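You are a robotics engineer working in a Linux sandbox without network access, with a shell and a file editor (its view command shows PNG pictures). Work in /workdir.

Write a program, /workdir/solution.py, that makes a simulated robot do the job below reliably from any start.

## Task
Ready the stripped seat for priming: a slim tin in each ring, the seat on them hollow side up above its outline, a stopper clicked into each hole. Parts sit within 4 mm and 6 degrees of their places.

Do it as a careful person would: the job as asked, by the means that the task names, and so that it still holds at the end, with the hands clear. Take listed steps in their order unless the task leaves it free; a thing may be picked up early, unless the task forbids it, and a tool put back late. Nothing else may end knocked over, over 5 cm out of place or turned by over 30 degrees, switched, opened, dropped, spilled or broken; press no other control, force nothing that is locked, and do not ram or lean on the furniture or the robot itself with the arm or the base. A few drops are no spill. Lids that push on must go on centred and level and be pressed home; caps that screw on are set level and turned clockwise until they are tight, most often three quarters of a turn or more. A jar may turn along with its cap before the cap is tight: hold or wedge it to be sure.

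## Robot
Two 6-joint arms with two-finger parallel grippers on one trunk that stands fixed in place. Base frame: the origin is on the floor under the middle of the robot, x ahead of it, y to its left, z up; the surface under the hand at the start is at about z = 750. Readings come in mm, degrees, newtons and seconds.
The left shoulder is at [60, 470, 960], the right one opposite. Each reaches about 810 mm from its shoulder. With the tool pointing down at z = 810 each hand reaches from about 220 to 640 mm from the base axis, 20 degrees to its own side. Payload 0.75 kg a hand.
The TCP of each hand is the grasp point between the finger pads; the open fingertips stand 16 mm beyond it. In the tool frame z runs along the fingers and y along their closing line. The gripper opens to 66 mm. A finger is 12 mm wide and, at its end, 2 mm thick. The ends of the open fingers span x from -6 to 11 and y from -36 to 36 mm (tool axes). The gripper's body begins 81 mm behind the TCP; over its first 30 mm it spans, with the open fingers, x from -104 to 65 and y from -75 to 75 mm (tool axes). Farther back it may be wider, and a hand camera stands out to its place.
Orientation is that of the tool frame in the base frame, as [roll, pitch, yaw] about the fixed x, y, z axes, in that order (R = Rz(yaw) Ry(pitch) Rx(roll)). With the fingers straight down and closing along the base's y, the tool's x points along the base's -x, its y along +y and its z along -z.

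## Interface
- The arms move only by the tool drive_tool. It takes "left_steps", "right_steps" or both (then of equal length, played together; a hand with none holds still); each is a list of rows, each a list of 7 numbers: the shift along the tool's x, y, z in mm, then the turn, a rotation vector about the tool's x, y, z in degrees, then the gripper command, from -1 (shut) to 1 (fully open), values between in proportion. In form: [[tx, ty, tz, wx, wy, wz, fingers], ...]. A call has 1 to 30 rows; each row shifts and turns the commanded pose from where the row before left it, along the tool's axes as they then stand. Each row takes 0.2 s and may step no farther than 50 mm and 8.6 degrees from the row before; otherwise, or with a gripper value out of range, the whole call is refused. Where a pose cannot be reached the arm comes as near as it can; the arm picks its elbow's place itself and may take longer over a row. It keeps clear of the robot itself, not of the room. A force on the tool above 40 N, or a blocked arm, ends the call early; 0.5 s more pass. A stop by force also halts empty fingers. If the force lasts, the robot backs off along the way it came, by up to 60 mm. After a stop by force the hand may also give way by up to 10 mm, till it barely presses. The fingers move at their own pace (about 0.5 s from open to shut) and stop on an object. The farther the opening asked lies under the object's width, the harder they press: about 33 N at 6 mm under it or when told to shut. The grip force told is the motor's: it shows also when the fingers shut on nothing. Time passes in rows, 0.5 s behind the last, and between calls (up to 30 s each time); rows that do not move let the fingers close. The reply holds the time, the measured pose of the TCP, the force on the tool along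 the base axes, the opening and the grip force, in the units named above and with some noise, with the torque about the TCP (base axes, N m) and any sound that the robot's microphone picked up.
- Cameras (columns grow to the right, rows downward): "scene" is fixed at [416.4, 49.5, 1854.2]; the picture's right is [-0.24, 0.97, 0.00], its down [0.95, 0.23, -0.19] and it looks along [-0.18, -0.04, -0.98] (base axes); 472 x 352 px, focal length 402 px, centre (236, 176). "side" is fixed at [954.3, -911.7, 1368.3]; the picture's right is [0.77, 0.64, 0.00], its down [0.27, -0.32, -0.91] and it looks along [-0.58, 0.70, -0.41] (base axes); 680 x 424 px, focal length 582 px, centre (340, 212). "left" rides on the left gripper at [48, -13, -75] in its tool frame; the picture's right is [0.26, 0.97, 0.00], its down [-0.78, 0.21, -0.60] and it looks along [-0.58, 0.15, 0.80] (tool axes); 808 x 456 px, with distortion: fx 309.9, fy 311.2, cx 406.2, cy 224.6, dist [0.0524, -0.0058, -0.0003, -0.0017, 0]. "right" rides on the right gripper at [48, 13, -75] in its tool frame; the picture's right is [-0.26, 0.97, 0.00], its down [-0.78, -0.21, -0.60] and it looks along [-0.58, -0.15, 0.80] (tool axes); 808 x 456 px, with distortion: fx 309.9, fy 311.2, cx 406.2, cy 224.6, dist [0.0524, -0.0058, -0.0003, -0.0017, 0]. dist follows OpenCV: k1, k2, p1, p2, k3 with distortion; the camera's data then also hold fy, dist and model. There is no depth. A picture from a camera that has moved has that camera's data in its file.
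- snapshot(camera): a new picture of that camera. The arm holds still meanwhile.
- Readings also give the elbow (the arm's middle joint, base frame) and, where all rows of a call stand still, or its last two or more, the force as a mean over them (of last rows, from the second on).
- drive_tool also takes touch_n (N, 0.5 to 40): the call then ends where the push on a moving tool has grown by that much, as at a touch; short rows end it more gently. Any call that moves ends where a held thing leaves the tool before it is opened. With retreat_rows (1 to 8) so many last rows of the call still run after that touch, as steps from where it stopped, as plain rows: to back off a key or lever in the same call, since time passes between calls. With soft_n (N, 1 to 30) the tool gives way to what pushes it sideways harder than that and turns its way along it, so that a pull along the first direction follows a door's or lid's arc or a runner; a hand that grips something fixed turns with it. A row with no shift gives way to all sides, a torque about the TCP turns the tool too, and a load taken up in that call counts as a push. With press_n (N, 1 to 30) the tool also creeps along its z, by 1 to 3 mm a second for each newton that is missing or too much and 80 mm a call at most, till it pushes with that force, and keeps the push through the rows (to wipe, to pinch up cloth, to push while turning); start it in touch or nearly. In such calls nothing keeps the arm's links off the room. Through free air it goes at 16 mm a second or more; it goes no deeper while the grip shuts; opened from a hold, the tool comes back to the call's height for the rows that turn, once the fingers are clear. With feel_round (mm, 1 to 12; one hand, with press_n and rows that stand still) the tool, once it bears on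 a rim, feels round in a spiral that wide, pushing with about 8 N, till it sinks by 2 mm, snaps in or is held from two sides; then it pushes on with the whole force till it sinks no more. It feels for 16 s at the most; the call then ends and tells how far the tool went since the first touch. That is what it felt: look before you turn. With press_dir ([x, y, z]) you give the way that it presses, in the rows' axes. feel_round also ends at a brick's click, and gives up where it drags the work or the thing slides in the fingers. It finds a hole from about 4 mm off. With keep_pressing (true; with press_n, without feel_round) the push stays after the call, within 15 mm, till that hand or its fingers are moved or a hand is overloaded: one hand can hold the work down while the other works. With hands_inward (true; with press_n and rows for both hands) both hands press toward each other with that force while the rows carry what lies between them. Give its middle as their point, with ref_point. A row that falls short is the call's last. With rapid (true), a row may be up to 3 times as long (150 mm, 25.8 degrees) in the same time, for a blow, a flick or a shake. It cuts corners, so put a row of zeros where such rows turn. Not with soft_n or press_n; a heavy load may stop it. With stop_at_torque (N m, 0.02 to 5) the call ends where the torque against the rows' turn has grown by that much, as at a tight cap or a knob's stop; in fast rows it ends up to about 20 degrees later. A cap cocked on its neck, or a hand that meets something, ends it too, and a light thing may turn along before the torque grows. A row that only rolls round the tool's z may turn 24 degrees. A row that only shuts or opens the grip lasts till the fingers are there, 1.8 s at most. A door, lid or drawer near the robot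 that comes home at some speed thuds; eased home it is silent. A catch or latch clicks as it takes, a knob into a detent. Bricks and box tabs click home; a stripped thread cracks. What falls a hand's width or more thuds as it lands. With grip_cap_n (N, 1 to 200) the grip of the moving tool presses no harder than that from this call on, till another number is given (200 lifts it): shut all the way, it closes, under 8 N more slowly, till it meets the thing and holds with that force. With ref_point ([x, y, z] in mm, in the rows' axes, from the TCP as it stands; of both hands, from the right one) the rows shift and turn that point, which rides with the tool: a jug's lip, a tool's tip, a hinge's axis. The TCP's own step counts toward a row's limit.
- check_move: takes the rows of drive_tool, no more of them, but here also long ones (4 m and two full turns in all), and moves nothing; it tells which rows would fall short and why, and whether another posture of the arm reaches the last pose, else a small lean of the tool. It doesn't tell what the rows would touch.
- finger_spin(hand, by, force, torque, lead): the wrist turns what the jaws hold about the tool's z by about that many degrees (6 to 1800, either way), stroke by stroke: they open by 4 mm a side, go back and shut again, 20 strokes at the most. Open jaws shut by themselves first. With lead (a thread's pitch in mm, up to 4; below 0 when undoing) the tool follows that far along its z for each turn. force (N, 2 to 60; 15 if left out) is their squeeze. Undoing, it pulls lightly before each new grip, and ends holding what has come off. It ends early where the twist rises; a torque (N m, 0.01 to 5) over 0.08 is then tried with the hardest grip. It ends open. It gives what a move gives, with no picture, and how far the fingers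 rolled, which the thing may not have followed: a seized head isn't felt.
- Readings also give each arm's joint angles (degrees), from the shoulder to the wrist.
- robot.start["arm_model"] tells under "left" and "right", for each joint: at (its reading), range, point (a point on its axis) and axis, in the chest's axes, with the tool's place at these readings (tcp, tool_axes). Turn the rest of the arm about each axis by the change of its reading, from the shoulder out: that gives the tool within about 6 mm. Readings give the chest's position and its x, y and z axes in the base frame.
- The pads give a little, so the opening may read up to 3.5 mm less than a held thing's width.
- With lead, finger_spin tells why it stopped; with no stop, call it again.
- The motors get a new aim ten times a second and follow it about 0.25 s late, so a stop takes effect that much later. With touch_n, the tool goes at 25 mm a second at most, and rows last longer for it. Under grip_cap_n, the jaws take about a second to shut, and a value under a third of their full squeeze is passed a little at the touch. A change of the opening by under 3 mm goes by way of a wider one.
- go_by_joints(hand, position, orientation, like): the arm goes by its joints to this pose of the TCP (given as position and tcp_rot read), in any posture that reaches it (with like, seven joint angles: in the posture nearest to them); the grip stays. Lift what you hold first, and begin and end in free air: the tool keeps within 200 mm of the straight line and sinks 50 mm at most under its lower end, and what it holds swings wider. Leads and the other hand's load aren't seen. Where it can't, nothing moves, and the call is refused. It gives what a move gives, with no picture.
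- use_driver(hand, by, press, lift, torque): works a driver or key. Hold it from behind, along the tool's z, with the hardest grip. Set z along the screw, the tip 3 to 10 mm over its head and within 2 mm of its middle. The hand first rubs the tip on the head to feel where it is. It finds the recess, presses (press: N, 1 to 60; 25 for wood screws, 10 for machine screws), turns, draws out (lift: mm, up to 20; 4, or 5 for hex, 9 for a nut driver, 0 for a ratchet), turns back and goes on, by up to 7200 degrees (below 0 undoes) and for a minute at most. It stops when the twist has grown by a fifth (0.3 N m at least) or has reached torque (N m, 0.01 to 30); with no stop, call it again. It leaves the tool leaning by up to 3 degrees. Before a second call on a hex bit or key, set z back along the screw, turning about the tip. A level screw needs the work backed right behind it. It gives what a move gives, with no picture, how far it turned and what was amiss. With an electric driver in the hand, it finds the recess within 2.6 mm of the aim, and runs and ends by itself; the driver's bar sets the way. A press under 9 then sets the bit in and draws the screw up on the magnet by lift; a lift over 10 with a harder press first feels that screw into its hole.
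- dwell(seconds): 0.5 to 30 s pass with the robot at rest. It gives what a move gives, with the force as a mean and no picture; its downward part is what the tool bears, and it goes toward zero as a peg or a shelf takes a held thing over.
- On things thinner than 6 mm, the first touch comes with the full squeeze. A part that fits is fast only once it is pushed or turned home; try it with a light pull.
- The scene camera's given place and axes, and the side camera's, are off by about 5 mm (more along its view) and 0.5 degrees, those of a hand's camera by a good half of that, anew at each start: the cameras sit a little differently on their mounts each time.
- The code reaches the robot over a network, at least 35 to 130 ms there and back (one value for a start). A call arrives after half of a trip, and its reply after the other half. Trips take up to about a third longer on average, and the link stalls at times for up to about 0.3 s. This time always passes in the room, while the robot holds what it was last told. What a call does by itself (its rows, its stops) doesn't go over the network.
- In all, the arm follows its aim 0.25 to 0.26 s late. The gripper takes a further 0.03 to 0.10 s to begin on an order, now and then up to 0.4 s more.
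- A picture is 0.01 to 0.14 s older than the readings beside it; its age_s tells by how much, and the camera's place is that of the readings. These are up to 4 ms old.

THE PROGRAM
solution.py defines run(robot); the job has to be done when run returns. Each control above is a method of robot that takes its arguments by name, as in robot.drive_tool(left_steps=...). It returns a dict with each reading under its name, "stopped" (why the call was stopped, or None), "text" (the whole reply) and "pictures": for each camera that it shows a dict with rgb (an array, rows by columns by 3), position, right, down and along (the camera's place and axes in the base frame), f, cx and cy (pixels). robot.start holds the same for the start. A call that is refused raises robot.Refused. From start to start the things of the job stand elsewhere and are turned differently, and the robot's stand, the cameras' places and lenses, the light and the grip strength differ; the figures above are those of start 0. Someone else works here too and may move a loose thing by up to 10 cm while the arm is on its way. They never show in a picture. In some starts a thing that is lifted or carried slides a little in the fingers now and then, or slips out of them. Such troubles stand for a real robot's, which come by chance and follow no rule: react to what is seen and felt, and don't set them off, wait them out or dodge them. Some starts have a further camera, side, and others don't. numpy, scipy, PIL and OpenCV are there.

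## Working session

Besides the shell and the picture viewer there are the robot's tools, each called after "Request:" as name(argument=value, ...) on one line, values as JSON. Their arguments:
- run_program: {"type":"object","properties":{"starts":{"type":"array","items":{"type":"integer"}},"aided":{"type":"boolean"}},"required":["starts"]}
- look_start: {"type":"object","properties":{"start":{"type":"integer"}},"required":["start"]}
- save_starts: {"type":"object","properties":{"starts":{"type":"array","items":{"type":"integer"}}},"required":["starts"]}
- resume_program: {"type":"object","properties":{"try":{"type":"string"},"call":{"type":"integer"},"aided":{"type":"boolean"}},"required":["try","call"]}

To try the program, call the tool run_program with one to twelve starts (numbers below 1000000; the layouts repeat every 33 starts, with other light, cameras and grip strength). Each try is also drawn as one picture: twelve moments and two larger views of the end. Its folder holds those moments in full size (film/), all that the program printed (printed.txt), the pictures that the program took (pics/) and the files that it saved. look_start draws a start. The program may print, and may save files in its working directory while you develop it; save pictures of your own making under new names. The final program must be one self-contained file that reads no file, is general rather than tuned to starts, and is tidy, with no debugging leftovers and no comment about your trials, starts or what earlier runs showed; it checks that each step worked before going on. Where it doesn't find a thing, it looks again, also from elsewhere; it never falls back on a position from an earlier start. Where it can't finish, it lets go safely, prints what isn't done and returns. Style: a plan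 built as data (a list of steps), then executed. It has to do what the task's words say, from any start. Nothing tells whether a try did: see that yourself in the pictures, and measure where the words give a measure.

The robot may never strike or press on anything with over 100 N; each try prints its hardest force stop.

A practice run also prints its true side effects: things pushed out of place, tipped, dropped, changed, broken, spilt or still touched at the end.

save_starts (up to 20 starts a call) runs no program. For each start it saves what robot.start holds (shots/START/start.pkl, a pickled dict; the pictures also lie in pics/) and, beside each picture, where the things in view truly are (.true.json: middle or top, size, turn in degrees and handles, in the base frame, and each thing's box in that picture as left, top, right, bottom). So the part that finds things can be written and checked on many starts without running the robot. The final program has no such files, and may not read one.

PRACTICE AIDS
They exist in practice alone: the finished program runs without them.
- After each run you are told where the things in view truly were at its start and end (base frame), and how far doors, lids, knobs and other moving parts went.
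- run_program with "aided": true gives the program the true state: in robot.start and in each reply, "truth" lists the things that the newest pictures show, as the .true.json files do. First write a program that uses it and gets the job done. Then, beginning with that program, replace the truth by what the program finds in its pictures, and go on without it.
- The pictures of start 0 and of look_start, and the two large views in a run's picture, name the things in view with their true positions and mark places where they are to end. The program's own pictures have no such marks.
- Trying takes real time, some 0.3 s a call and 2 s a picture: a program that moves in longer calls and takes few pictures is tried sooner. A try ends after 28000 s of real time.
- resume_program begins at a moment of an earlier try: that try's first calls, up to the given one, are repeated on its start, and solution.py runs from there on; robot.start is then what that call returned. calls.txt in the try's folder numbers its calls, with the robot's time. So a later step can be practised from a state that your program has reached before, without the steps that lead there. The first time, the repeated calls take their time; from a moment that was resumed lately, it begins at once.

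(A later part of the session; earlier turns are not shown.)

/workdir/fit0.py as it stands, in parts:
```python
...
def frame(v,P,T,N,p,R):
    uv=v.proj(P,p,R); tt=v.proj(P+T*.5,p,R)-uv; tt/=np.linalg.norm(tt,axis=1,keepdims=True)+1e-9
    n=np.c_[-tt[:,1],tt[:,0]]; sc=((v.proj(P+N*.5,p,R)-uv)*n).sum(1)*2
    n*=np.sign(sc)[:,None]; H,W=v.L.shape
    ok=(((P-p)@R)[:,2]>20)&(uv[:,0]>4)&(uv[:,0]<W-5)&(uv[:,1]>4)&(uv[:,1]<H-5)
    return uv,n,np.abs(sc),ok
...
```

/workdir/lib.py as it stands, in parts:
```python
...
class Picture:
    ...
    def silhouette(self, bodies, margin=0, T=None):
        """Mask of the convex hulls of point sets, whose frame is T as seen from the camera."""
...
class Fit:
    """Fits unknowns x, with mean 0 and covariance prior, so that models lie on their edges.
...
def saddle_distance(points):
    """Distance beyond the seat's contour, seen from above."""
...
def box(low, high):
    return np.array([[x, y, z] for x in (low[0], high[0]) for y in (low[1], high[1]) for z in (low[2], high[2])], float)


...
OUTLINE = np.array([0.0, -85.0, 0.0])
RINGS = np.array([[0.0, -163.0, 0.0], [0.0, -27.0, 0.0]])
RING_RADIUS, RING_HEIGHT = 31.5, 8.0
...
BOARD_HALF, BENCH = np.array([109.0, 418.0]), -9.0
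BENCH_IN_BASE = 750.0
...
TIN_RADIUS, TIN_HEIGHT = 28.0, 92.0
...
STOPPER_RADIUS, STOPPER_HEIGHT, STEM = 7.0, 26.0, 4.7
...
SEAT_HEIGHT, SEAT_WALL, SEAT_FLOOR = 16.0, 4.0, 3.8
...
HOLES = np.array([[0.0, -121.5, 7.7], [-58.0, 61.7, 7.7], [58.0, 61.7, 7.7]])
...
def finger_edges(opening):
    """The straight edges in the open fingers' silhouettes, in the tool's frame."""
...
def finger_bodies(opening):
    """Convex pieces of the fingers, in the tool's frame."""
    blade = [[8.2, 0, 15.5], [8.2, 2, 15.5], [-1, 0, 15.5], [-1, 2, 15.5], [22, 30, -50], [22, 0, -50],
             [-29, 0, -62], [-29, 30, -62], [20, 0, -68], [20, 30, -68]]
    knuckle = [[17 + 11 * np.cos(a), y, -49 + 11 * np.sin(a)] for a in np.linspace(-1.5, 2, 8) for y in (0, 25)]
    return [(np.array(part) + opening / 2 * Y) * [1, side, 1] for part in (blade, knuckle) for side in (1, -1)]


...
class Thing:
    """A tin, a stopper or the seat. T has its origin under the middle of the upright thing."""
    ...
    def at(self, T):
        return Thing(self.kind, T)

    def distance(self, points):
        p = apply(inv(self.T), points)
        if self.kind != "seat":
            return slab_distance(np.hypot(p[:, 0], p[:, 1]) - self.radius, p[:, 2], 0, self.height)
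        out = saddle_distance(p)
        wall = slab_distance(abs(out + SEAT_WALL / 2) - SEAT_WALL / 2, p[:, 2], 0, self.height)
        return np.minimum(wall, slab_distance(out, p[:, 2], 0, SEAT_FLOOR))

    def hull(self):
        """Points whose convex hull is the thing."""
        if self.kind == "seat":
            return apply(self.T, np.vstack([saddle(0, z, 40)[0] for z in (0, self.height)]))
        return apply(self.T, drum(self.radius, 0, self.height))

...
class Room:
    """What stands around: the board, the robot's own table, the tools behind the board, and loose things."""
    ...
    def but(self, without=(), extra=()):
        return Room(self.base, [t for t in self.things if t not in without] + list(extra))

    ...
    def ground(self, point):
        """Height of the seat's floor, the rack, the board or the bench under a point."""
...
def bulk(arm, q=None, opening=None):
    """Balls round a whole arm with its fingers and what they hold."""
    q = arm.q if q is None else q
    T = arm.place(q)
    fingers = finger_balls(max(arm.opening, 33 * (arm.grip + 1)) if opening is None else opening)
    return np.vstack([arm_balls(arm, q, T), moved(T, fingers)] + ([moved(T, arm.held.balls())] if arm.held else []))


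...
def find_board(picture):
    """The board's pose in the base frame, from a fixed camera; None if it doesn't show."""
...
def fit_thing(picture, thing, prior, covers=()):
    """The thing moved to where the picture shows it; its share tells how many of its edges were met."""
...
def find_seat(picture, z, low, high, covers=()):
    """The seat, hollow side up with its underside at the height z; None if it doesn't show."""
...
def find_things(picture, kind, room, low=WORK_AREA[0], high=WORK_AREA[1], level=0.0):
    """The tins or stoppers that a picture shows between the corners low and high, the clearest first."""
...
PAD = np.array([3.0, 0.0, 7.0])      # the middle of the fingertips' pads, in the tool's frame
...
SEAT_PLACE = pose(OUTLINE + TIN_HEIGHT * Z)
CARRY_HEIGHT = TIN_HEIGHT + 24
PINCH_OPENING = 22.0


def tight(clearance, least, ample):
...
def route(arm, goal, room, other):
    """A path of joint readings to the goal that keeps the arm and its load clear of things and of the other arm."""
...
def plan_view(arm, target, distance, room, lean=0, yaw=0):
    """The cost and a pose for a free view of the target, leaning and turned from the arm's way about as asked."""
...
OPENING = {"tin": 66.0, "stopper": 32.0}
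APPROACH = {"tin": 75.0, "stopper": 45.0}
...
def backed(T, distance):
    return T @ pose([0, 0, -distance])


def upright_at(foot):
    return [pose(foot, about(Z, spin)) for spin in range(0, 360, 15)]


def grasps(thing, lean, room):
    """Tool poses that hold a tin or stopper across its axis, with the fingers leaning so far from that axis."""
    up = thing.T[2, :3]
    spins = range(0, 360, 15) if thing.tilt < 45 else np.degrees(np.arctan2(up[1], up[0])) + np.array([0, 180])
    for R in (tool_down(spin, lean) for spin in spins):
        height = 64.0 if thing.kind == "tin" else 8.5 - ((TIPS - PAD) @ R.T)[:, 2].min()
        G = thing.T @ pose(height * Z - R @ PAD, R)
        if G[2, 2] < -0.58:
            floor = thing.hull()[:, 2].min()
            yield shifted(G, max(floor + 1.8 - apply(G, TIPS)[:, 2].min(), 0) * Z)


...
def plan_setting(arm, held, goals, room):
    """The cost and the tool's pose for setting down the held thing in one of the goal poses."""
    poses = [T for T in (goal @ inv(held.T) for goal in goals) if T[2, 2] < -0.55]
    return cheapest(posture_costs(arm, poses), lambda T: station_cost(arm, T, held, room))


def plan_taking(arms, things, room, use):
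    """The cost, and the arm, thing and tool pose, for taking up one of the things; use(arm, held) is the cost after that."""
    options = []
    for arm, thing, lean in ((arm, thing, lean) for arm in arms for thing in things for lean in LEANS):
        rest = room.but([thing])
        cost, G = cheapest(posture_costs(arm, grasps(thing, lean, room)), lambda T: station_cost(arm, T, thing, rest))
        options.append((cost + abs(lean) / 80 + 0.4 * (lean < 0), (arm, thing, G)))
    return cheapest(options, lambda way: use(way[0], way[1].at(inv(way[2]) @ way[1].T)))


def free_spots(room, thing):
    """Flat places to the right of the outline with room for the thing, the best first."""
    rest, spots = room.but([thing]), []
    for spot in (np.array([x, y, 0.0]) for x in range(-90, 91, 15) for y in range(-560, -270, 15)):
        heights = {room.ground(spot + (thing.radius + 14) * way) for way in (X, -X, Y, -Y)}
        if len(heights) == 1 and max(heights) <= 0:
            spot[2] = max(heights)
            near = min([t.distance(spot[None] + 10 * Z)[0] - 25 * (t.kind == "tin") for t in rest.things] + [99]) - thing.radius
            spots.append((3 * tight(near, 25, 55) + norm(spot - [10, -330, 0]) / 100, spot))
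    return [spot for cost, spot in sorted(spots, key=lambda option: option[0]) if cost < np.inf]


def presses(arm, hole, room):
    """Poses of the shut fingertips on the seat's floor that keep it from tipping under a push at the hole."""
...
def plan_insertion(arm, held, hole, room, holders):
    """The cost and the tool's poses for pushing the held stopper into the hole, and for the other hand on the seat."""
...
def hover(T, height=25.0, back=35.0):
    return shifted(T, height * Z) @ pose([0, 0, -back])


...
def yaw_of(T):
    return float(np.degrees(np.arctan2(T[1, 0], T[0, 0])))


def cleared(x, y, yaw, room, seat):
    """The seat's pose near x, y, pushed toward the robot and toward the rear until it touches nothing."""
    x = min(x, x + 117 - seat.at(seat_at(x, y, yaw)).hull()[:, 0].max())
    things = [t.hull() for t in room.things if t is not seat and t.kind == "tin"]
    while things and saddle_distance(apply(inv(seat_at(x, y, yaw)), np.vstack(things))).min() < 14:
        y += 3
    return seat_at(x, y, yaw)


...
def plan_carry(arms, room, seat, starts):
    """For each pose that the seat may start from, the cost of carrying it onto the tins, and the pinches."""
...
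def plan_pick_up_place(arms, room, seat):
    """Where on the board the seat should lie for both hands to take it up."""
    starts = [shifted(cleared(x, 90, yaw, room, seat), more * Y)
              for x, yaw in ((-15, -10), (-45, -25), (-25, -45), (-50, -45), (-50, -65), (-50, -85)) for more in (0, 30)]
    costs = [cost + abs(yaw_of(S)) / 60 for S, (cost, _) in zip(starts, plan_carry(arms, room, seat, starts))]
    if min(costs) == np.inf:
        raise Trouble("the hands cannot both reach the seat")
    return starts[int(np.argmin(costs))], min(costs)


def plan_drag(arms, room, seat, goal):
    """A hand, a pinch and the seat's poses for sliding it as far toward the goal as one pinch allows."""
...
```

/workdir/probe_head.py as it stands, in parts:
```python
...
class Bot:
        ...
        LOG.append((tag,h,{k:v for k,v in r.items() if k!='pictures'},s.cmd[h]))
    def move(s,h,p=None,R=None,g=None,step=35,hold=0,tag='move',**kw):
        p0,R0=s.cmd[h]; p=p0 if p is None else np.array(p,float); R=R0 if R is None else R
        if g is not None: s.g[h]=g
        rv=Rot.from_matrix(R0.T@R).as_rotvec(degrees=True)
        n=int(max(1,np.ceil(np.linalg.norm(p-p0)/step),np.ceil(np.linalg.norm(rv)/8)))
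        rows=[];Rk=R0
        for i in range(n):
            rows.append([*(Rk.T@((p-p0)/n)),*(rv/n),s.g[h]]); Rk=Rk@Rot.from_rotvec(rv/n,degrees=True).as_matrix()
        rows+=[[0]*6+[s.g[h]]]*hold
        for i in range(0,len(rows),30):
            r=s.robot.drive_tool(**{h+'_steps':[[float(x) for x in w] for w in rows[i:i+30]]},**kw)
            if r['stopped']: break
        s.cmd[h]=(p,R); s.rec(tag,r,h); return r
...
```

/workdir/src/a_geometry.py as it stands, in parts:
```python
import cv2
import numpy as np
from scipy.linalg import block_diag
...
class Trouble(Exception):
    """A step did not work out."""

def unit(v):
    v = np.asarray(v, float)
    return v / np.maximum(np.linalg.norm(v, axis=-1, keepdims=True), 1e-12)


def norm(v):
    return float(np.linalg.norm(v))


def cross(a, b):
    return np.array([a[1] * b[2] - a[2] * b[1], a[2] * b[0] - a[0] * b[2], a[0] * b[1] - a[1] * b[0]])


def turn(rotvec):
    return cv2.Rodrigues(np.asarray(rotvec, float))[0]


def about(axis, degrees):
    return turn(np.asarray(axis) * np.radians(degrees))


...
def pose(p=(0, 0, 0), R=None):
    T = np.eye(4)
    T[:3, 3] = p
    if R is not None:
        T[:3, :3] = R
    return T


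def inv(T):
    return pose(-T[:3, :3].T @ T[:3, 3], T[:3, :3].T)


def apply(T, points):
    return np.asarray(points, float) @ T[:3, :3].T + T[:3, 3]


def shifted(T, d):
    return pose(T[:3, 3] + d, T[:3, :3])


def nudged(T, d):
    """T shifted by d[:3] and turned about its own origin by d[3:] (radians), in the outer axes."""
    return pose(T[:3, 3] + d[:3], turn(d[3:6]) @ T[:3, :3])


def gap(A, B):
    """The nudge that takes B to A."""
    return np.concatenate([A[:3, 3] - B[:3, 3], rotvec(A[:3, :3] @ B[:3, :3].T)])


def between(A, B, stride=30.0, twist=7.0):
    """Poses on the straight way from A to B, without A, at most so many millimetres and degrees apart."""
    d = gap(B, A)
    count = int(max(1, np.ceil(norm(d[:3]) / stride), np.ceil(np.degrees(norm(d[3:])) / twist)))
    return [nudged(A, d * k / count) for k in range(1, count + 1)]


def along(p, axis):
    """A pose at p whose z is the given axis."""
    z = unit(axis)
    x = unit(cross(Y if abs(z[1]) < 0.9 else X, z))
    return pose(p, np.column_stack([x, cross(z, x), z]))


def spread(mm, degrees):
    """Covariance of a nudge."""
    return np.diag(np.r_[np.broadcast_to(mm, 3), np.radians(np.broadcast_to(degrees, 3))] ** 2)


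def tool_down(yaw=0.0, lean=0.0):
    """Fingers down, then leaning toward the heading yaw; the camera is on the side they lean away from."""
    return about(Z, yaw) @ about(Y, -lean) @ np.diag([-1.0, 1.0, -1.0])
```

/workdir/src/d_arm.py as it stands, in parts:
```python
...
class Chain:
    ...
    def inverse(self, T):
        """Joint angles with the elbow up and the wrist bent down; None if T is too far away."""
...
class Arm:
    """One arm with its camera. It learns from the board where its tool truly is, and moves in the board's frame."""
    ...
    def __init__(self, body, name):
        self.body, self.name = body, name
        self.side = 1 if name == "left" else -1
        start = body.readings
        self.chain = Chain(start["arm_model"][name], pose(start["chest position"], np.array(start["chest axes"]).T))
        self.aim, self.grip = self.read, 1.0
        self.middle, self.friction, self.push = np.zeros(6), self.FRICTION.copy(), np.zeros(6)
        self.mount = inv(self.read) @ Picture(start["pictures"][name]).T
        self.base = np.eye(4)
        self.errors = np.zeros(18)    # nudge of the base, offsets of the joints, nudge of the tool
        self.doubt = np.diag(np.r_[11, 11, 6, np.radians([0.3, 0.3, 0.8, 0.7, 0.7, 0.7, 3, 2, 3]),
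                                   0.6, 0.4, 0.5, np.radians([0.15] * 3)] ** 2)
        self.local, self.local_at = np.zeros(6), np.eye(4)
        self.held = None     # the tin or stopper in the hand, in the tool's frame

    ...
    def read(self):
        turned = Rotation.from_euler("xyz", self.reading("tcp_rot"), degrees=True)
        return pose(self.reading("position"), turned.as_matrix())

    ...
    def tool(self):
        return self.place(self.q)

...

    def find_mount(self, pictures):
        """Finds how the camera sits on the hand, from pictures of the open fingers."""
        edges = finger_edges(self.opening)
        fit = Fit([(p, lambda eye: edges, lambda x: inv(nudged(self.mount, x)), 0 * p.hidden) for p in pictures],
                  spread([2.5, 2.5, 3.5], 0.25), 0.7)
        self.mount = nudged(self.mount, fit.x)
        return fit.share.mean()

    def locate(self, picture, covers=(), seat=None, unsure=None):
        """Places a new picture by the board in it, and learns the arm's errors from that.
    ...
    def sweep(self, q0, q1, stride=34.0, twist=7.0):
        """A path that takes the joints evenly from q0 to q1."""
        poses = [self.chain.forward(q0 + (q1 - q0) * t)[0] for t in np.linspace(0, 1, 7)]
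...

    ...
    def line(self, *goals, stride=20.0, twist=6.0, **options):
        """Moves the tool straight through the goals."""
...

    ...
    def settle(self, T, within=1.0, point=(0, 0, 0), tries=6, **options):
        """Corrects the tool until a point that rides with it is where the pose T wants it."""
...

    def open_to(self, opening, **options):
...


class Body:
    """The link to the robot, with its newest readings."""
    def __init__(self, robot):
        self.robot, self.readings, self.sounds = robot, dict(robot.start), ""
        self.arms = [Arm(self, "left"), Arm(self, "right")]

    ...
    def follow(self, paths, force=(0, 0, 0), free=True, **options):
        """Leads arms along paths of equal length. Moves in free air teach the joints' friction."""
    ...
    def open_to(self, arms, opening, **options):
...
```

View /workdir/v/a.png

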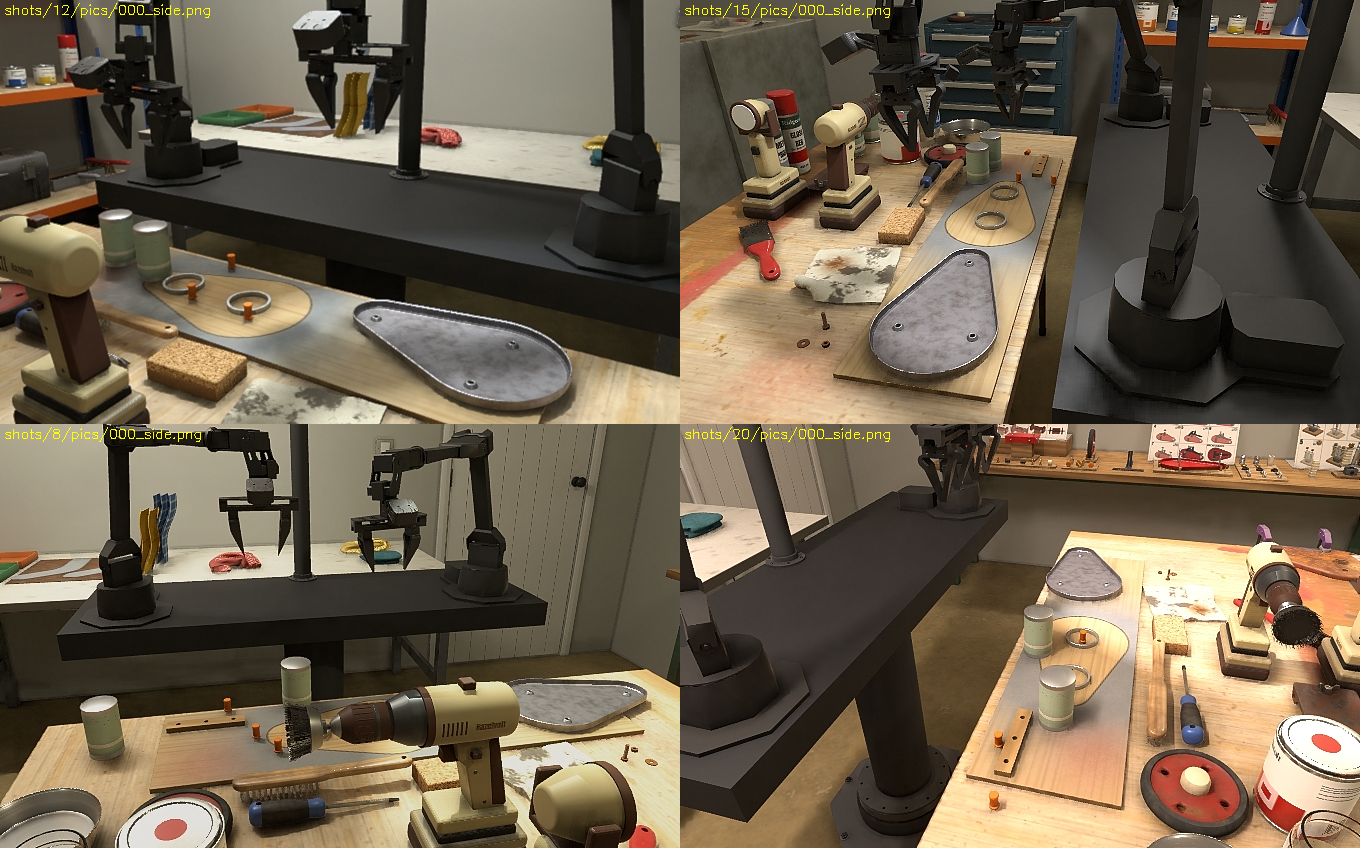

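```bash
cd /workdir; sed -i 's/for y in range(-560, -270, 15))/for y in range(-500, -270, 15))/' src/g_plans.py
cat > src/h_job.py <<'E'


# ---------------------------------------------------------------- looking and handling

AT_REST = spread([3, 3, 0.2], [0.15, 0.15, 1.5])     # how unsure a known seat's pose is when it lies flat
ASKEW = spread([4, 4, 3], [2, 2, 2])


def in_ring(tin, ring):
    return norm((tin.foot - ring)[:2]) < 4.5 and tin.foot[2] < 3 and tin.tilt < 3.5


class Job:
    """The robot, what it knows of the room, and the moves that the steps are made of."""

    def __init__(self, robot):
        self.body = Body(robot)
        self.arms = self.body.arms
        self.room = self.seat = None
        self.known = False      # the parts have been found since anything last went wrong
        self.surveys = 0
        self.set_tins = {}      # number of the ring: its tin
        self.clicked = {}       # number of the hole: its stopper
        self.seat_ready = self.seat_measured = False

    def other(self, arm):
        return self.arms[arm is self.arms[0]]

    def loose(self, kind):
        placed = [*self.set_tins.values(), *self.clicked.values()]
        return [thing for thing in self.room.things if thing.kind == kind and thing not in placed]

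    def seat_is(self, T):
        """Notes the seat's pose; stoppers that are in it go along."""
        for stopper in (t for t in self.room.things if t.kind == "stopper" and t.foot[2] > self.seat.foot[2] + 1):
            if saddle_distance(apply(inv(self.seat.T), [stopper.foot]))[0] < 0:
                stopper.T = T @ inv(self.seat.T) @ stopper.T
        self.seat.T = T

    # -- getting about

    def go(self, arm, q):
        path = route(arm, q, self.room, bulk(self.other(arm)))
        if path is None:
            raise Trouble(f"the {arm.name} arm has no clear way")
        expect(not self.body.follow({arm: path}), f"the {arm.name} arm was stopped on its way")

    def travel(self, arm, T):
        self.go(arm, arm.path([T])[0])

    def park(self, *arms):
        for arm in arms:
            if abs(arm.q - arm.parked).max() > 0.1:
                self.go(arm, arm.parked)

    def slide(self, arm, *goals, **options):
        expect(not arm.line(*goals, **options), f"the {arm.name} hand was stopped")

    # -- looking

    def snap(self, arm):
        """A picture in which the other arm counts as hiding what is behind it."""
        picture, other = arm.snap(), bulk(self.other(arm))
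        picture.hidden |= picture.silhouette([box(b[:3] - b[3], b[:3] + b[3]) for b in other if b[3] > 5]
                                             + [apply(self.other(arm).tool, part) for part in finger_bodies(self.other(arm).opening)], 4)
        return picture

    def covers(self, arm, but=None):
        return [t.hull() for t in self.room.things if t is not but] + ([apply(arm.tool, arm.held.hull())] if arm.held else [])

    def look(self, arm):
        picture = self.snap(arm)
        picture.located = arm.locate(picture, self.covers(arm)) is not None
        return picture

    def look_at_seat(self, arm, unsure=AT_REST):
        """Takes a picture and notes where the seat is, as this arm reckons places."""
        picture, flat = self.snap(arm), levelled(self.seat.T)
        covers = [t.hull() for t in self.room.things if t.kind == "stopper" or t.foot[2] > flat[2, 3] - 50 and t.kind == "tin"]
        covers += [apply(arm.tool, arm.held.hull())] if arm.held else []
        fit = arm.locate(picture, covers, self.seat.at(flat), unsure)
        if fit is not None:
            self.seat_is(nudged(flat, fit.x[6:]))
        else:
            seat = fit_thing(picture, self.seat, ASKEW, covers)
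            expect(seat.share > 0.45, "the seat is not where it was")
            self.seat_is(seat.T)
        picture.fit = fit
        return picture

    def view(self, arm, target, distance, **wishes):
        """Takes the hand's camera to where it sees the target."""
        self.park(self.other(arm))
        _, T = plan_view(arm, np.asarray(target, float), distance, self.room, **wishes)
        expect(T is not None, f"the {arm.name} hand gets no view of its work")
        self.travel(arm, T)

    def overview(self):
        """A picture from the scene camera with the arms out of the way, placed by the board."""
        self.park(*self.arms)
        picture = self.body.snap("scene")
        picture.T = self.scene
        return picture

    def inspect(self, arm, thing):
        """Looks closely at a tin or stopper, and notes how it stands or lies."""
        self.view(arm, thing.middle, 150 + 2.5 * thing.radius, lean=12 * (thing.kind == "tin"))
        picture = self.look(arm)
        around = 35 + 2 * thing.radius
        found = find_things(picture, thing.kind, self.room, thing.middle[:2] - around, thing.middle[:2] + around,
                            self.room.ground(thing.middle))
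        found = [t for t in found if norm(t.middle - thing.middle) < 12 + thing.radius]
        expect(found, f"a {thing.kind} is not where it was")
        thing.T = found[0].T

    def check_hold(self, arm, picture):
        """Measures how the tin or stopper sits between the fingers."""
        in_hand = copy.copy(picture)
        in_hand.T = arm.mount
        for doubt in (1, 3):
            held = fit_thing(in_hand, arm.held, spread([1.5 * doubt, 0.4, 1.5 * doubt], [1, 3 * doubt, 1]))
            if held.share > 0.55:
                break
        expect(held.share > 0.45 and abs(arm.opening + 1.3 - 2 * held.radius) < 3, f"the {held.kind} is not well held")
        arm.held.T = held.T

    # -- tins and stoppers

    def take(self, arms, things, use):
        """Takes up one of the things, in the way that is best for its use. Returns the arm, or None if there is no way."""
        _, way = plan_taking(arms, things, self.room, use)
        if way is None:
            return None
        arm, thing, _ = way
        self.inspect(arm, thing)
        _, way = plan_taking([arm], [thing], self.room, use)
        expect(way, f"the {thing.kind} cannot be taken as it lies")
        grasp, approach = inv(thing.T) @ way[2], APPROACH[thing.kind]
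        arm.open_to(OPENING[thing.kind])
        self.travel(arm, backed(way[2], approach))
        seen = fit_thing(self.look(arm), thing, spread([2.5, 2.5, 1.5], [1.5, 1.5, 3 * (thing.tilt > 45) + 0.1]))
        expect(seen.share > 0.45, f"the {thing.kind} is not where it was")
        thing.T, G = seen.T, seen.T @ grasp
        self.slide(arm, backed(G, 0.7 * approach))
        arm.settle(backed(G, 0.6 * approach), 1.5, tries=3)
        self.slide(arm, G, stride=8)
        arm.settle(G, 1.3, PAD, tries=3)
        arm.open_to(0)
        self.room.things.remove(thing)
        thing.T = centred(thing, inv(arm.tool) @ thing.T)
        arm.held = thing
        self.slide(arm, shifted(G, 40 * Z), stride=10)
        self.check_hold(arm, self.snap(arm))
        return arm

    def release(self, arm):
        """Opens the hand and draws it back. Returns the thing, as it is thought to rest."""
        thing, arm.held = arm.held, None
        thing.T = arm.tool @ thing.T
        self.room.things.append(thing)
        arm.open_to(OPENING[thing.kind])
        arm.line(backed(arm.tool, APPROACH[thing.kind]), stride=10)
        return thing

    def put(self, arm, goals, rim=0.0):
        """Sets the held thing down in one of the goal poses, into a rim of the given height, and lets go."""
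        _, T = plan_setting(arm, arm.held, goals, self.room)
        expect(T is not None, f"the {arm.held.kind} cannot be set down as it is held")
        goal = T @ arm.held.T
        self.travel(arm, shifted(T, 35 * Z))
        self.check_hold(arm, self.look_at_seat(arm) if goal[2, 3] > TIN_HEIGHT else self.look(arm))
        T, foot = goal @ inv(arm.held.T), arm.held.foot
        self.slide(arm, shifted(T, (rim + 9) * Z), stride=10)
        for _ in range(4):
            arm.settle(shifted(T, (rim + 4) * Z), 1.1, foot)
            self.slide(arm, shifted(T, -2.5 * Z), stride=3, free=False)
            if apply(arm.tool, foot)[2] < goal[2, 3] + max(rim / 2, 4):
                break
            self.slide(arm, shifted(T, (rim + 8) * Z), stride=6, free=False)
        thing = self.release(arm)
        thing.T = goal
        return thing

    def can_put(self, goals):
        """The use of a thing that is to be set down in one of the goal poses."""
        return lambda arm, held: plan_setting(arm, held, goals, self.room.but([t for t in self.room.things if t.T is held.origin]))[0]

    def move(self, arms, things, goals, rim=0.0):
        """Moves one of the things to one of the goal poses and looks at it there. Returns it, or None if there is no way."""
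        arm = self.take(arms, things, lambda arm, held, room: plan_setting(arm, held, goals, room)[0])
        if arm is None:
            return None
        thing = self.put(arm, goals, rim)
        self.inspect(arm, thing)
        return thing

    def turn_round(self, thing):
        """Lays a lying thing down anew where a hand can stand it up."""
        arm = self.arms[1]
        heading = np.degrees(np.arctan2(thing.T[1, 2], thing.T[0, 2]))
        for spot in free_spots(self.room, thing)[:12:3]:
            rest = pose(spot + (thing.middle[2] - thing.hull()[:, 2].min()) * Z)
            turns = [arm.heading(spot) + 180 + more - heading for more in (0, -25, 25)]
            goals = [rest @ pose(R=about(Z, a)) @ pose(-thing.middle) @ thing.T for a in turns]
            if self.move(self.arms, [thing], goals):
                return True
        return False

    # -- the seat

    def pinch(self, arm, grip):
        """Brings the open fingers astride the seat's rim. Returns the seat's pose as this arm reckons places."""
        self.look_at_seat(arm)
        T = self.seat.T @ grip
        self.slide(arm, shifted(T, 22 * Z))
        arm.settle(shifted(T, 20 * Z), 1.3, PAD)
        self.slide(arm, T, stride=5)
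        arm.settle(T, 1.1, PAD, tries=4)
        return self.seat.T

    def shut_on_rim(self, arms):
        self.body.open_to(arms, 0)
        expect(all(1.5 < arm.opening < 7 for arm in arms), "the seat's rim is not between the fingers")

    def leave_seat(self, arms):
        self.body.open_to(arms, PINCH_OPENING)
        for arm in arms:
            arm.line(shifted(arm.tool, 25 * Z), hover(arm.tool), stride=12)

    def carry(self, holds, stops, stride, **options):
        """Leads the seat, held by both hands, through poses."""
        poses = [stops[0]]
        for S in stops[1:]:
            poses += between(poses[-1], S, stride, 4)
        paths = {arm: arm.path([S @ hold for S in poses[1:]]) for arm, hold in holds.items()}
        expect(not self.body.follow(paths, **options), "the seat was stopped or lost on its way")

    def grip_seat(self):
        """Both hands pinch the seat. Returns each hand's pose in the seat's frame."""
        self.measure_seat()
        _, grips = plan_carry(self.arms, self.room, self.seat, [self.seat.T])[0]
        self.seat_ready = grips is not None
        expect(grips, "the hands cannot both reach the seat")
        for arm, grip in zip(self.arms, grips):
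            arm.open_to(PINCH_OPENING)
            self.travel(arm, hover(self.seat.T @ grip))
        seen = {arm: self.pinch(arm, grip) for arm, grip in zip(self.arms, grips)}
        holds = {arm: inv(seen[arm]) @ arm.tool for arm in self.arms}
        self.seat_measured = False
        self.shut_on_rim(self.arms)
        return holds

    def centre_seat(self, holds, height, **options):
        """Corrects both hands until the seat is over its place, so high above the tins."""
        goal = shifted(SEAT_PLACE, height * Z)
        for _ in range(6):
            misses = [(arm.tool - goal @ hold)[:2, 3] for arm, hold in holds.items()]
            if norm(np.mean(misses, 0)) < 0.8 and max(map(norm, misses)) < 3:
                break
            self.carry(holds, [goal, goal], 5, **options)

    def measure_seat(self):
        """Has each hand look at the seat and the board together, and notes the mean."""
        seen = []
        for arm in self.arms[::-1]:
            self.view(arm, self.seat.middle, 300, lean=24)
            self.look_at_seat(arm)
            seen.append(self.seat.T)
        self.seat_is(nudged(seen[0], gap(seen[1], seen[0]) / 2))
        self.seat_measured = True

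    def seat_error(self):
        """How far the seat is from its place, in millimetres and degrees."""
        d = gap(self.seat.T, SEAT_PLACE)
        return norm(d[:3]), np.degrees(norm(d[3:]))

    def hold_seat_down(self, arm, T):
        arm.open_to(0)
        self.travel(arm, hover(T))
        self.look_at_seat(arm)
        self.slide(arm, shifted(T, 8 * Z), stride=12)
        arm.settle(shifted(T, 4 * Z), 1.5, tries=3)
        self.slide(arm, shifted(T, -1.5 * Z), stride=2, free=False, force=-HOLD_DOWN * Z)

    def push_in(self, arm, number, T):
        """Guides the held stopper's stem into its hole and pushes until it snaps. Returns whether it did."""
        spin, self.body.sounds = (T @ arm.held.T)[:3, :3], ""
        for attempt in range(10):
            self.check_hold(arm, self.look_at_seat(arm, AT_REST / 4))
            goal = pose(apply(self.seat.T, HOLES[number] - STEM * Z), spin)
            T, foot = goal @ inv(arm.held.T), arm.held.foot
            above = shifted(T, (STEM + 2.5) * Z)
            if attempt == 0:
                self.slide(arm, shifted(above, 4 * Z), stride=8)
                arm.settle(shifted(above, 2 * Z), 1.2, foot, tries=3)
                continue
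            arm.settle(above, 0.7, foot, tries=8)
            before = apply(arm.tool, foot) - goal[:3, 3]
            self.slide(arm, shifted(T, -Z), stride=2, free=False)
            dev("push", attempt, before, apply(arm.tool, foot) - goal[:3, 3], self.body.sounds)
            for force in (4, 8, 13, 19):
                if "snap" in self.body.sounds or apply(arm.tool, foot)[2] - goal[2, 3] > STEM - 1.7:
                    break
                self.body.follow({arm: arm.path([shifted(T, -Z)])}, -force * Z, free=False)
                dev("  force", force, apply(arm.tool, foot) - goal[:3, 3], self.body.sounds)
            if "snap" in self.body.sounds:
                return True
            self.slide(arm, shifted(above, 2 * Z), stride=4, free=False)
        return False
E
cat > src/i_steps.py <<'E'


# ---------------------------------------------------------------- the steps

def find_the_board(job):
    """Parks the arms, finds the board from above, and lets each hand learn its errors from the board."""
    for arm in job.arms:
        job.body.follow({arm: arm.sweep(arm.q, arm.parked)})
    board = scene = None
    for camera in (name for name in ("scene", "side") if name in job.body.cameras and board is None):
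        picture = job.body.snap(camera)
        board, scene = find_board(picture), scene or picture
    expect(board is not None, "the board is not in sight")
    job.scene = inv(board) @ scene.T
    room = Room(inv(pose(board[:3, 3] * [1, 1, 0] + (BENCH_IN_BASE - BENCH) * Z, about(Z, yaw_of(board)))))
    for arm in job.arms:
        arm.base = room.base
    job.room = room
    try:
        for arm in job.arms:
            located = 0
            for yaw, lean in ((-30, 12), (15, 24), (-60, 24), (0, 0), (45, 12), (-15, 36)):
                if located < 3:
                    job.view(arm, OUTLINE + 30 * arm.side * Y, 300, lean=lean, yaw=yaw * arm.side)
                    if not arm.mount_known:
                        arm.find_mount(arm.snap())
                    located += job.look(arm).located
            expect(located >= 2, f"the {arm.name} hand does not see the board")
    except Trouble:
        job.room = None
        raise


def find_the_parts(job):
    """Looks for the seat, the tins and the stoppers from above and with the right hand, from other sides each time."""
    job.surveys += 1
    above, arm = job.overview(), job.arms[1]
    seats = [find_seat(above, 0, (-150, -80), (130, 500))] + [find_seat(above, TIN_HEIGHT, (-60, -160), (60, -10))] * (len(job.set_tins) == 2)
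    seats = [seat for seat in seats if seat and seat.foot[2] + norm(seat.foot - OUTLINE) > 40]
    if not seats:
        job.view(job.arms[0], [0, 330 - 110 * (job.surveys % 3), 0], 360, lean=12)
        seats = [seat for seat in [find_seat(job.look(job.arms[0]), 0, (-150, 0), (130, 500))] if seat]
    expect(seats, "the seat is not in sight")
    T = levelled(max(seats, key=lambda seat: seat.share).T)
    if job.seat is None:
        job.seat = Thing("seat", T)
        job.room.things.append(job.seat)
    job.seat_is(T)
    job.seat_ready = job.seat_measured = False
    if not seat_on_tins(job):
        job.set_tins = {}
    pictures = [above]
    for y in (-480, -290, -80) + (160,) * (job.surveys > 2):
        job.view(arm if y < 0 else job.arms[0], [0, y, 20], 340, lean=(24, 12, 36)[job.surveys % 3 - 1], yaw=(0, 35, -35)[job.surveys % 3 - 1])
        pictures.append(job.look(arm if y < 0 else job.arms[0]))
    things = [job.seat, *job.set_tins.values(), *job.clicked.values()]
    for kind, count in (("tin", 2 - len(job.set_tins)), ("stopper", 3 - len(job.clicked))):
        seen = [thing for picture in pictures for thing in find_things(picture, kind, job.room)] if count else []
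        if seat_on_tins(job) and count:
            seen += [thing for picture in pictures for thing in find_things(picture, kind, job.room, (-110, -260), (110, 90), TIN_HEIGHT)]
        found = agreed([t for t in seen if all(norm(t.middle - done.middle) > 25 for done in things[1:])])
        things += found[:count]
        job.room.things = list(things)
        expect(len(found) >= count, f"a {kind} is not in sight")
    for number, ring in enumerate(RINGS):
        for tin in job.loose("tin"):
            if norm(tin.foot - ring) < 12:
                job.inspect(arm, tin)
                if in_ring(tin, ring):
                    job.set_tins[number] = tin
    job.known = True


def in_the_way(job):
    """The stoppers that would be under the seat, or where it is slid and taken up."""
    if seat_on_tins(job):
        return []
    return [t for t in job.loose("stopper") if t.foot[1] > -100 or saddle_distance(t.middle[None] - OUTLINE)[0] < 50]


def move_a_stopper_aside(job):
    """Stands a stopper that is in the way on a free spot. Returns whether there was a way to do so."""
    stoppers = in_the_way(job)
    for spot in free_spots(job.room, stoppers[0])[:9:4]:
        if job.move(job.arms, stoppers, upright_at(spot)):
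            return True
    return any(job.turn_round(t) for t in stoppers if t.tilt > 45)


def set_a_tin(job):
    """Stands a tin in an empty ring. Returns whether there was a way to do so."""
    for number, ring in sorted(enumerate(RINGS), key=lambda entry: -entry[1][1]):
        near = [t for t in job.room.things if t.distance(np.linspace(ring, ring + 90 * Z, 10)).min() < TIN_RADIUS + 4]
        if number not in job.set_tins and len(near) <= 1 and all(t.kind == "tin" for t in near):
            tin = job.move(job.arms, near or job.loose("tin"), upright_at(ring), RING_HEIGHT)
            if tin:
                if in_ring(tin, ring):
                    job.set_tins[number] = tin
                return True
    return any(job.turn_round(t) for t in job.loose("tin") if t.tilt > 45)


def stand_the_tins(job):
    expect(in_the_way(job) and move_a_stopper_aside(job) or set_a_tin(job), "no hand can get at a tin")


def clear_the_way(job):
    expect(move_a_stopper_aside(job), "no hand can get at a stopper that is in the way")


def slide_the_seat(job):
    """One hand slides and turns the seat on the board, to where both hands can take it up."""
    job.view(job.arms[0], job.seat.middle, 300, lean=12)
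    job.look_at_seat(job.arms[0], 4 * AT_REST)
    goal, cost = plan_pick_up_place(job.arms, job.room, job.seat)
    if plan_carry(job.arms, job.room, job.seat, [job.seat.T])[0][0] < cost + 1.5 and abs(yaw_of(job.seat.T)) < 100:
        job.seat_ready = True
        return
    arm, grip, way = plan_drag(job.arms, job.room, job.seat, goal)
    job.park(job.other(arm))
    arm.open_to(PINCH_OPENING)
    job.travel(arm, hover(job.seat.T @ grip))
    job.pinch(arm, grip)
    job.shut_on_rim([arm])
    job.slide(arm, *[shifted(S @ grip, Z) for S in way], stride=15, twist=5, free=False)
    job.seat_is(arm.tool @ inv(grip))
    job.leave_seat([arm])


def seat_on_tins(job):
    return job.seat.foot[2] > TIN_HEIGHT - 10


def lift_the_seat(job):
    """Both hands carry the seat onto the tins."""
    holds, start = job.grip_seat(), job.seat.T
    up, over = shifted(start, CARRY_HEIGHT * Z), shifted(SEAT_PLACE, (CARRY_HEIGHT - TIN_HEIGHT) * Z)
    job.carry(holds, [start, shifted(start, 25 * Z)], 6, force=SEAT_SHARE * Z)
    for arm, hold in holds.items():
        seat = fit_thing(job.snap(arm), job.seat.at(arm.tool @ inv(hold)), ASKEW)
        dev("lifted", arm.name, dg(gap(seat.T, arm.tool @ inv(hold))), seat.share, arm.opening)
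        expect(seat.share > 0.4 and seat.tilt < 12, "the seat does not come up level")
    job.carry(holds, [shifted(start, 25 * Z), up, over, shifted(SEAT_PLACE, 8 * Z)], 15, force=SEAT_SHARE * Z)
    job.centre_seat(holds, 5, force=SEAT_SHARE * Z)
    job.carry(holds, [shifted(SEAT_PLACE, 5 * Z), shifted(SEAT_PLACE, -Z)], 2, force=SEAT_SHARE * Z, free=False)
    job.centre_seat(holds, 0, force=SEAT_SHARE / 2 * Z)
    job.seat_is(SEAT_PLACE)
    job.leave_seat(job.arms)
    job.measure_seat()


def seat_in_place(job):
    far, turned = job.seat_error()
    return job.seat_measured and far < 2.3 and turned < 2.5


def trim_the_seat(job):
    """Measures where the seat lies on the tins; both hands slide it into place if it is off."""
    if not job.seat_measured:
        job.measure_seat()
        return
    holds = job.grip_seat()
    job.carry(holds, [job.seat.T, SEAT_PLACE], 3, force=SEAT_SHARE / 2 * Z)
    job.centre_seat(holds, 0, force=SEAT_SHARE / 2 * Z)
    job.seat_is(SEAT_PLACE)
    job.leave_seat(job.arms)
    job.measure_seat()


def click_a_stopper(job, number):
    """One hand holds the seat down while the other pushes a stopper into a hole."""
    hole = apply(job.seat.T, HOLES[number])
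    holders = {arm: presses(job.other(arm), hole, job.room) for arm in job.arms}
    arm = job.take(job.arms, job.loose("stopper"), lambda arm, held, room: plan_insertion(arm, held, hole, room, holders[arm])[0])
    if arm is None:
        hand_over_a_stopper(job)
        return
    _, T, press = plan_insertion(arm, arm.held, hole, job.room, holders[arm])
    expect(T is not None, "the stopper cannot be pushed in as it is held")
    job.view(arm, hole, 200, lean=12)
    job.look_at_seat(arm)
    job.park(arm)
    job.seat_measured = False
    job.hold_seat_down(job.other(arm), press)
    job.travel(arm, shifted(T, 35 * Z))
    snapped = job.push_in(arm, number, T)
    expect(snapped, "the stopper does not snap in")
    job.body.follow({arm: [arm.q]}, free=False)
    job.clicked[number] = job.release(arm)
    holder = job.other(arm)
    holder.line(shifted(holder.tool, 10 * Z), hover(holder.tool), stride=5, free=False)
    job.look_at_seat(arm)


def hand_over_a_stopper(job):
    """Stands a stopper in the seat, over the tins, where either hand can take it."""
    outside = [t for t in job.loose("stopper") if t.foot[2] < TIN_HEIGHT or t.tilt > 45]
    spot = np.array([0.0, -70.0, TIN_HEIGHT + SEAT_FLOOR])
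    moved_one = job.move(job.arms, outside, upright_at(spot)) or any(job.turn_round(t) for t in outside if t.tilt > 45)
    job.seat_measured = False
    expect(moved_one, "no hand can bring a stopper to its hole")


def parked(job):
    return all(abs(arm.q - arm.parked).max() < 0.1 for arm in job.arms)


def let_go(job):
    """Sets down whatever the hands hold, and draws them back."""
    job.known = False
    for arm in job.arms:
        if arm.held and arm.opening > 6:
            thing = arm.held.at(arm.tool @ arm.held.T)
            arm.line(shifted(arm.tool, (job.room.ground(thing.middle) - thing.hull()[:, 2].min()) * Z), stride=6, free=False)
        if arm.held:
            job.room.things.remove(job.release(arm))
    gripping = [arm for arm in job.arms if arm.grip < -0.9]
    if gripping:
        job.leave_seat(gripping)


Step = collections.namedtuple("Step", "aim reached action attempts")

PLAN = [
    Step("the board is found", lambda job: job.room is not None, find_the_board, 3),
    Step("the parts are found", lambda job: job.known, find_the_parts, 16),
    Step("a tin stands in each ring", lambda job: len(job.set_tins) == 2, stand_the_tins, 16),
    Step("no stopper is in the seat's way", lambda job: not in_the_way(job), clear_the_way, 8),
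    Step("the seat lies within reach of both hands", lambda job: job.seat_ready or seat_on_tins(job), slide_the_seat, 12),
    Step("the seat lies on the tins", seat_on_tins, lift_the_seat, 4),
    Step("the seat lies above its outline", lambda job: seat_in_place(job) or job.clicked and job.seat_error()[0] < 9, trim_the_seat, 8),
    *[Step(f"a stopper is clicked into the {name} hole", lambda job, k=k: k in job.clicked, lambda job, k=k: click_a_stopper(job, k), 6)
      for k, name in ((2, "far rear"), (1, "near rear"), (0, "nose"))],
    Step("the seat still lies above its outline", seat_in_place, trim_the_seat, 8),
    Step("the hands are clear", parked, lambda job: job.park(*job.arms), 3),
]


def run(robot):
    job, attempts = Job(robot), collections.Counter()
    while True:
        step = next((step for step in PLAN if not step.reached(job)), None)
        if step is None:
            print("Done: the seat is ready for priming.")
            return
        attempts[step] += 1
        if attempts[step] > step.attempts:
            break
        try:
            step.action(job)
        except Trouble as trouble:
            print(f"Not yet so that {step.aim}: {trouble}.")
            with contextlib.suppress(Trouble):
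                let_go(job)
    with contextlib.suppress(Trouble):
        job.park(*job.arms)
    print("Not done:", "; ".join(later.aim for later in PLAN[PLAN.index(step):-1]) + ".")
E
python - <<'E'
s=open('src/a_geometry.py').read()
s=s.replace("import cv2\n","import collections\nimport contextlib\nimport copy\n\nimport cv2\n",1)
s=s.replace('''def unit(v)''','''def expect(condition, otherwise):
    if not condition:
        raise Trouble(otherwise)


def unit(v)''',1);open('src/a_geometry.py','w').write(s)
s=open('src/d_arm.py').read()
s=s.replace('''        self.base = np.eye(4)
''','''        self.mount_known = False
        self.parked = self.chain.inverse(pose([310, 640 * self.side, 1050], tool_down(25 * self.side)))
        self.base = np.eye(4)
''')
s=s.replace('''    def find_mount(self, pictures):
        """Finds how the camera sits on the hand, from pictures of the open fingers."""
        edges = finger_edges(self.opening)
        fit = Fit([(p, lambda eye: edges, lambda x: inv(nudged(self.mount, x)), 0 * p.hidden) for p in pictures],
                  spread([2.5, 2.5, 3.5], 0.25), 0.7)
        self.mount = nudged(self.mount, fit.x)
        return fit.share.mean()
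''','''    def find_mount(self, picture):
        """Finds how the camera sits on the hand, from a picture of the open fingers."""
        edges = finger_edges(self.opening)
        fit = Fit([(picture, lambda eye: edges, lambda x: inv(nudged(self.mount, x)), 0 * picture.hidden)],
                  spread([2.5, 2.5, 3.5], 0.25), 0.7)
        if fit.share[0] > 0.7:
            self.mount, self.mount_known = nudged(self.mount, fit.x), True
''')
s=s.replace('''        self.arms = [Arm(self, "left")''','''        self.cameras = list(robot.start["pictures"])
        self.arms = [Arm(self, "left")''')
open('src/d_arm.py','w').write(s)
s=open('src/g_plans.py').read()
s=s.replace('''PINCH_OPENING = 22.0
''','''PINCH_OPENING = 22.0
SEAT_SHARE, HOLD_DOWN = 3.0, 10.0      # newtons that each hand bears of the seat, and that one presses it down with
''')
s=s.replace('''lambda way: use(way[0], way[1].at(inv(way[2]) @ way[1].T)))''','''lambda way: use(way[0], way[1].at(inv(way[2]) @ way[1].T), room.but([way[1]])))''').replace("use(arm, held) is","use(arm, held, room) is")
s=s.replace('''def grasps(thing''','''def centred(thing, T):
    """The pose in the tool's frame that a tin or stopper near the pose T takes when the fingers shut on it."""
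    axis = T[:3, 2]
    middle = apply(T, thing.height / 2 * Z) * [1, 0, 1]
    return pose(middle, turn(cross(axis, unit(axis * [1, 0, 1]))) @ T[:3, :3]) @ pose(-thing.height / 2 * Z)


def grasps(thing''')
s=s.replace('''def cleared(x''','''def levelled(T):
    """The seat's pose lying flat on the board or on the tins, whichever is nearer."""
    return pose([*T[:2, 3], TIN_HEIGHT * (T[2, 3] > TIN_HEIGHT / 2)], about(Z, yaw_of(T)))


def cleared(x''')
open('src/g_plans.py','w').write(s)
s=open('src/h_job.py').read()
a=s.index('    def can_put');b=s.index('    def move(');s=s[:a]+s[b:]
s=s.replace("self.room = self.seat = None","self.room = self.seat = self.scene = None")
open('src/h_job.py','w').write(s)
s=open('src/f_sight.py').read()
s+='''

def agreed(seen):
    """One thing for each place where several pictures show one, those with the most support first."""
    groups = []
    for thing in sorted(seen, key=lambda thing: -thing.share):
        group = next((g for g in groups if norm(thing.middle - g[0].middle) < 12 + 1.2 * thing.radius), None)
        if group:
            group.append(thing)
        else:
            groups.append([thing])
    support = [sum(thing.share ** 2 for thing in group) for group in groups]
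    return [groups[k][0] for k in np.argsort(support)[::-1] if support[k] > 0.45]
'''
open('src/f_sight.py','w').write(s)
E
cat > src/dev.py <<'E'

# ---- development only: logging
import pickle, time, sys, traceback
LOG=[];NOTES=[];RB=[]
np.set_printoptions(precision=1,suppress=True,linewidth=200)
def dg(d): return np.r_[d[:3],np.degrees(d[3:])]
def dev(*w):
    NOTES.append(f'[{RB[0].n if RB else 0}] '+' '.join(f'{x:.2f}' if isinstance(x,float) else str(x) for x in w))
class Logged:
    def __init__(s,robot):
        s.r=robot; s.start=robot.start; s.Refused=robot.Refused; s.last={k:v for k,v in robot.start.items() if k!='pictures'}; s.tag=''; s.n=0
        LOG.append(('start',None,s.last,None)); s.truth=robot.start.get('truth');RB[:]=[s];s.job=None
    def __getattr__(s,name):
        def f(**kw):
            try:r=getattr(s.r,name)(**kw)
            except s.Refused as e:LOG.append(('refused',kw,{'text':str(e),'n':s.n},None));raise
            s.n+=1;fr=sys._getframe(1);st=[]
            while fr and fr.f_code.co_name!='run':st.append(fr.f_code.co_name);fr=fr.f_back
            tag='/'.join(x for x in st[::-1] if x not in('call','snap','drive','follow','<lambda>','wrapped','<genexpr>','line','run_','<module>'))
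            if r.get('truth'): s.truth=r['truth']
            if name=='snapshot':
                c=dict(r['pictures'][kw['camera']]); c['rgb']=cv2.imencode('.png',c['rgb'])[1];k={}
                if s.job and s.job.room:
                    k={'things':[(t.kind,t.T.copy()) for t in s.job.room.things],'arms':[{q:copy.copy(v) for q,v in vars(a).items() if q not in('body','chain','held')}|{'held':a.held and (a.held.kind,a.held.T.copy())} for a in s.job.arms],'scene':s.job.scene}
                LOG.append(('snap',kw['camera'],{**s.last,'truth':r.get('truth'),'tag':tag,'n':s.n,**k},c))
            else:
                s.last={k:v for k,v in r.items() if k!='pictures'}
                LOG.append((name,kw,{**s.last,'tag':tag,'n':s.n},None))
                if r.get('stopped') or r.get('heard'):dev(tag,'STOP',r.get('stopped'),'HEARD',r.get('heard'))
            return r
        return f
def save(): pickle.dump(LOG+[('extra',None,NOTES,None)],open('log.pkl','wb'));open('notes.txt','w').write('\n'.join(NOTES)+'\n')
def true_of(kind,p):
    T=RB[0].truth
    if not T:return ''
    b=np.array([t for t in LOG[0][2]['truth'] if t['name']=='spraying board'][0]['centre']);T=[t for t in T if t['name']=={'tin':'slim tin','stopper':'masking stopper','seat':'stripped seat'}[kind]]
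    if not T:return 'unseen'
    t=min(T,key=lambda t:norm(np.array(t['centre'])-b-p));return f"err {p-np.array(t['centre'])+b} tilt {t['tilt']}"+(f" yaw {t['yaw']+90}" if kind=='seat' else '')
def show(t): return f"{t.kind} {t.middle} tilt {t.tilt:.0f} {'yaw %.1f'%yaw_of(t.T) if t.kind=='seat' else ''} | {true_of(t.kind,t.middle)}"
def after(cls,name,note):
    old=getattr(cls,name)
    def wrapped(*a,**k):
        r=old(*a,**k);dev(name,*note(r,*a));return r
    setattr(cls,name,wrapped)
after(Job,'inspect',lambda r,j,a,t:(a.name,show(t)))
after(Job,'look_at_seat',lambda r,j,a,*_:(a.name,show(j.seat),r.fit and (r.fit.found,(100*r.fit.share).round())))
after(Job,'measure_seat',lambda r,j:(show(j.seat),))
after(Job,'check_hold',lambda r,j,a,p:(a.name,a.held.middle,'axis',a.held.T[:3,2]*100,'w',a.opening,show(a.held.at(a.tool@a.held.T))))
_run,_Job,_print=run,Job,print
def Job(robot):
    RB[0].job=_Job(robot);return RB[0].job
def print(*w): dev('PRINT',*w);_print(*w)
def stepped(st):
    def wrapped(job):
        dev('==',st.aim,'clock',float(job.body.readings['clock']));st.action(job)
        if st.action is find_the_parts:[dev('  ',show(t)) for t in job.room.things]
    return st._replace(action=wrapped)
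PLAN[:]=[stepped(st) for st in PLAN]
def run(robot):
    try:_run(Logged(robot))
    except Exception:dev(traceback.format_exc());raise
    finally:save()
E
cat > build.sh <<'E'
#!/bin/bash
# build.sh [extra.py] : library + logging (+ extra) -> solution.py ; lib.py is the importable library
cd /workdir; cat src/[a-z]_*.py > lib.py; cat lib.py src/dev.py $1 > solution.py
E
./build.sh; python -c "import solution"
```

```text
(no output)
```

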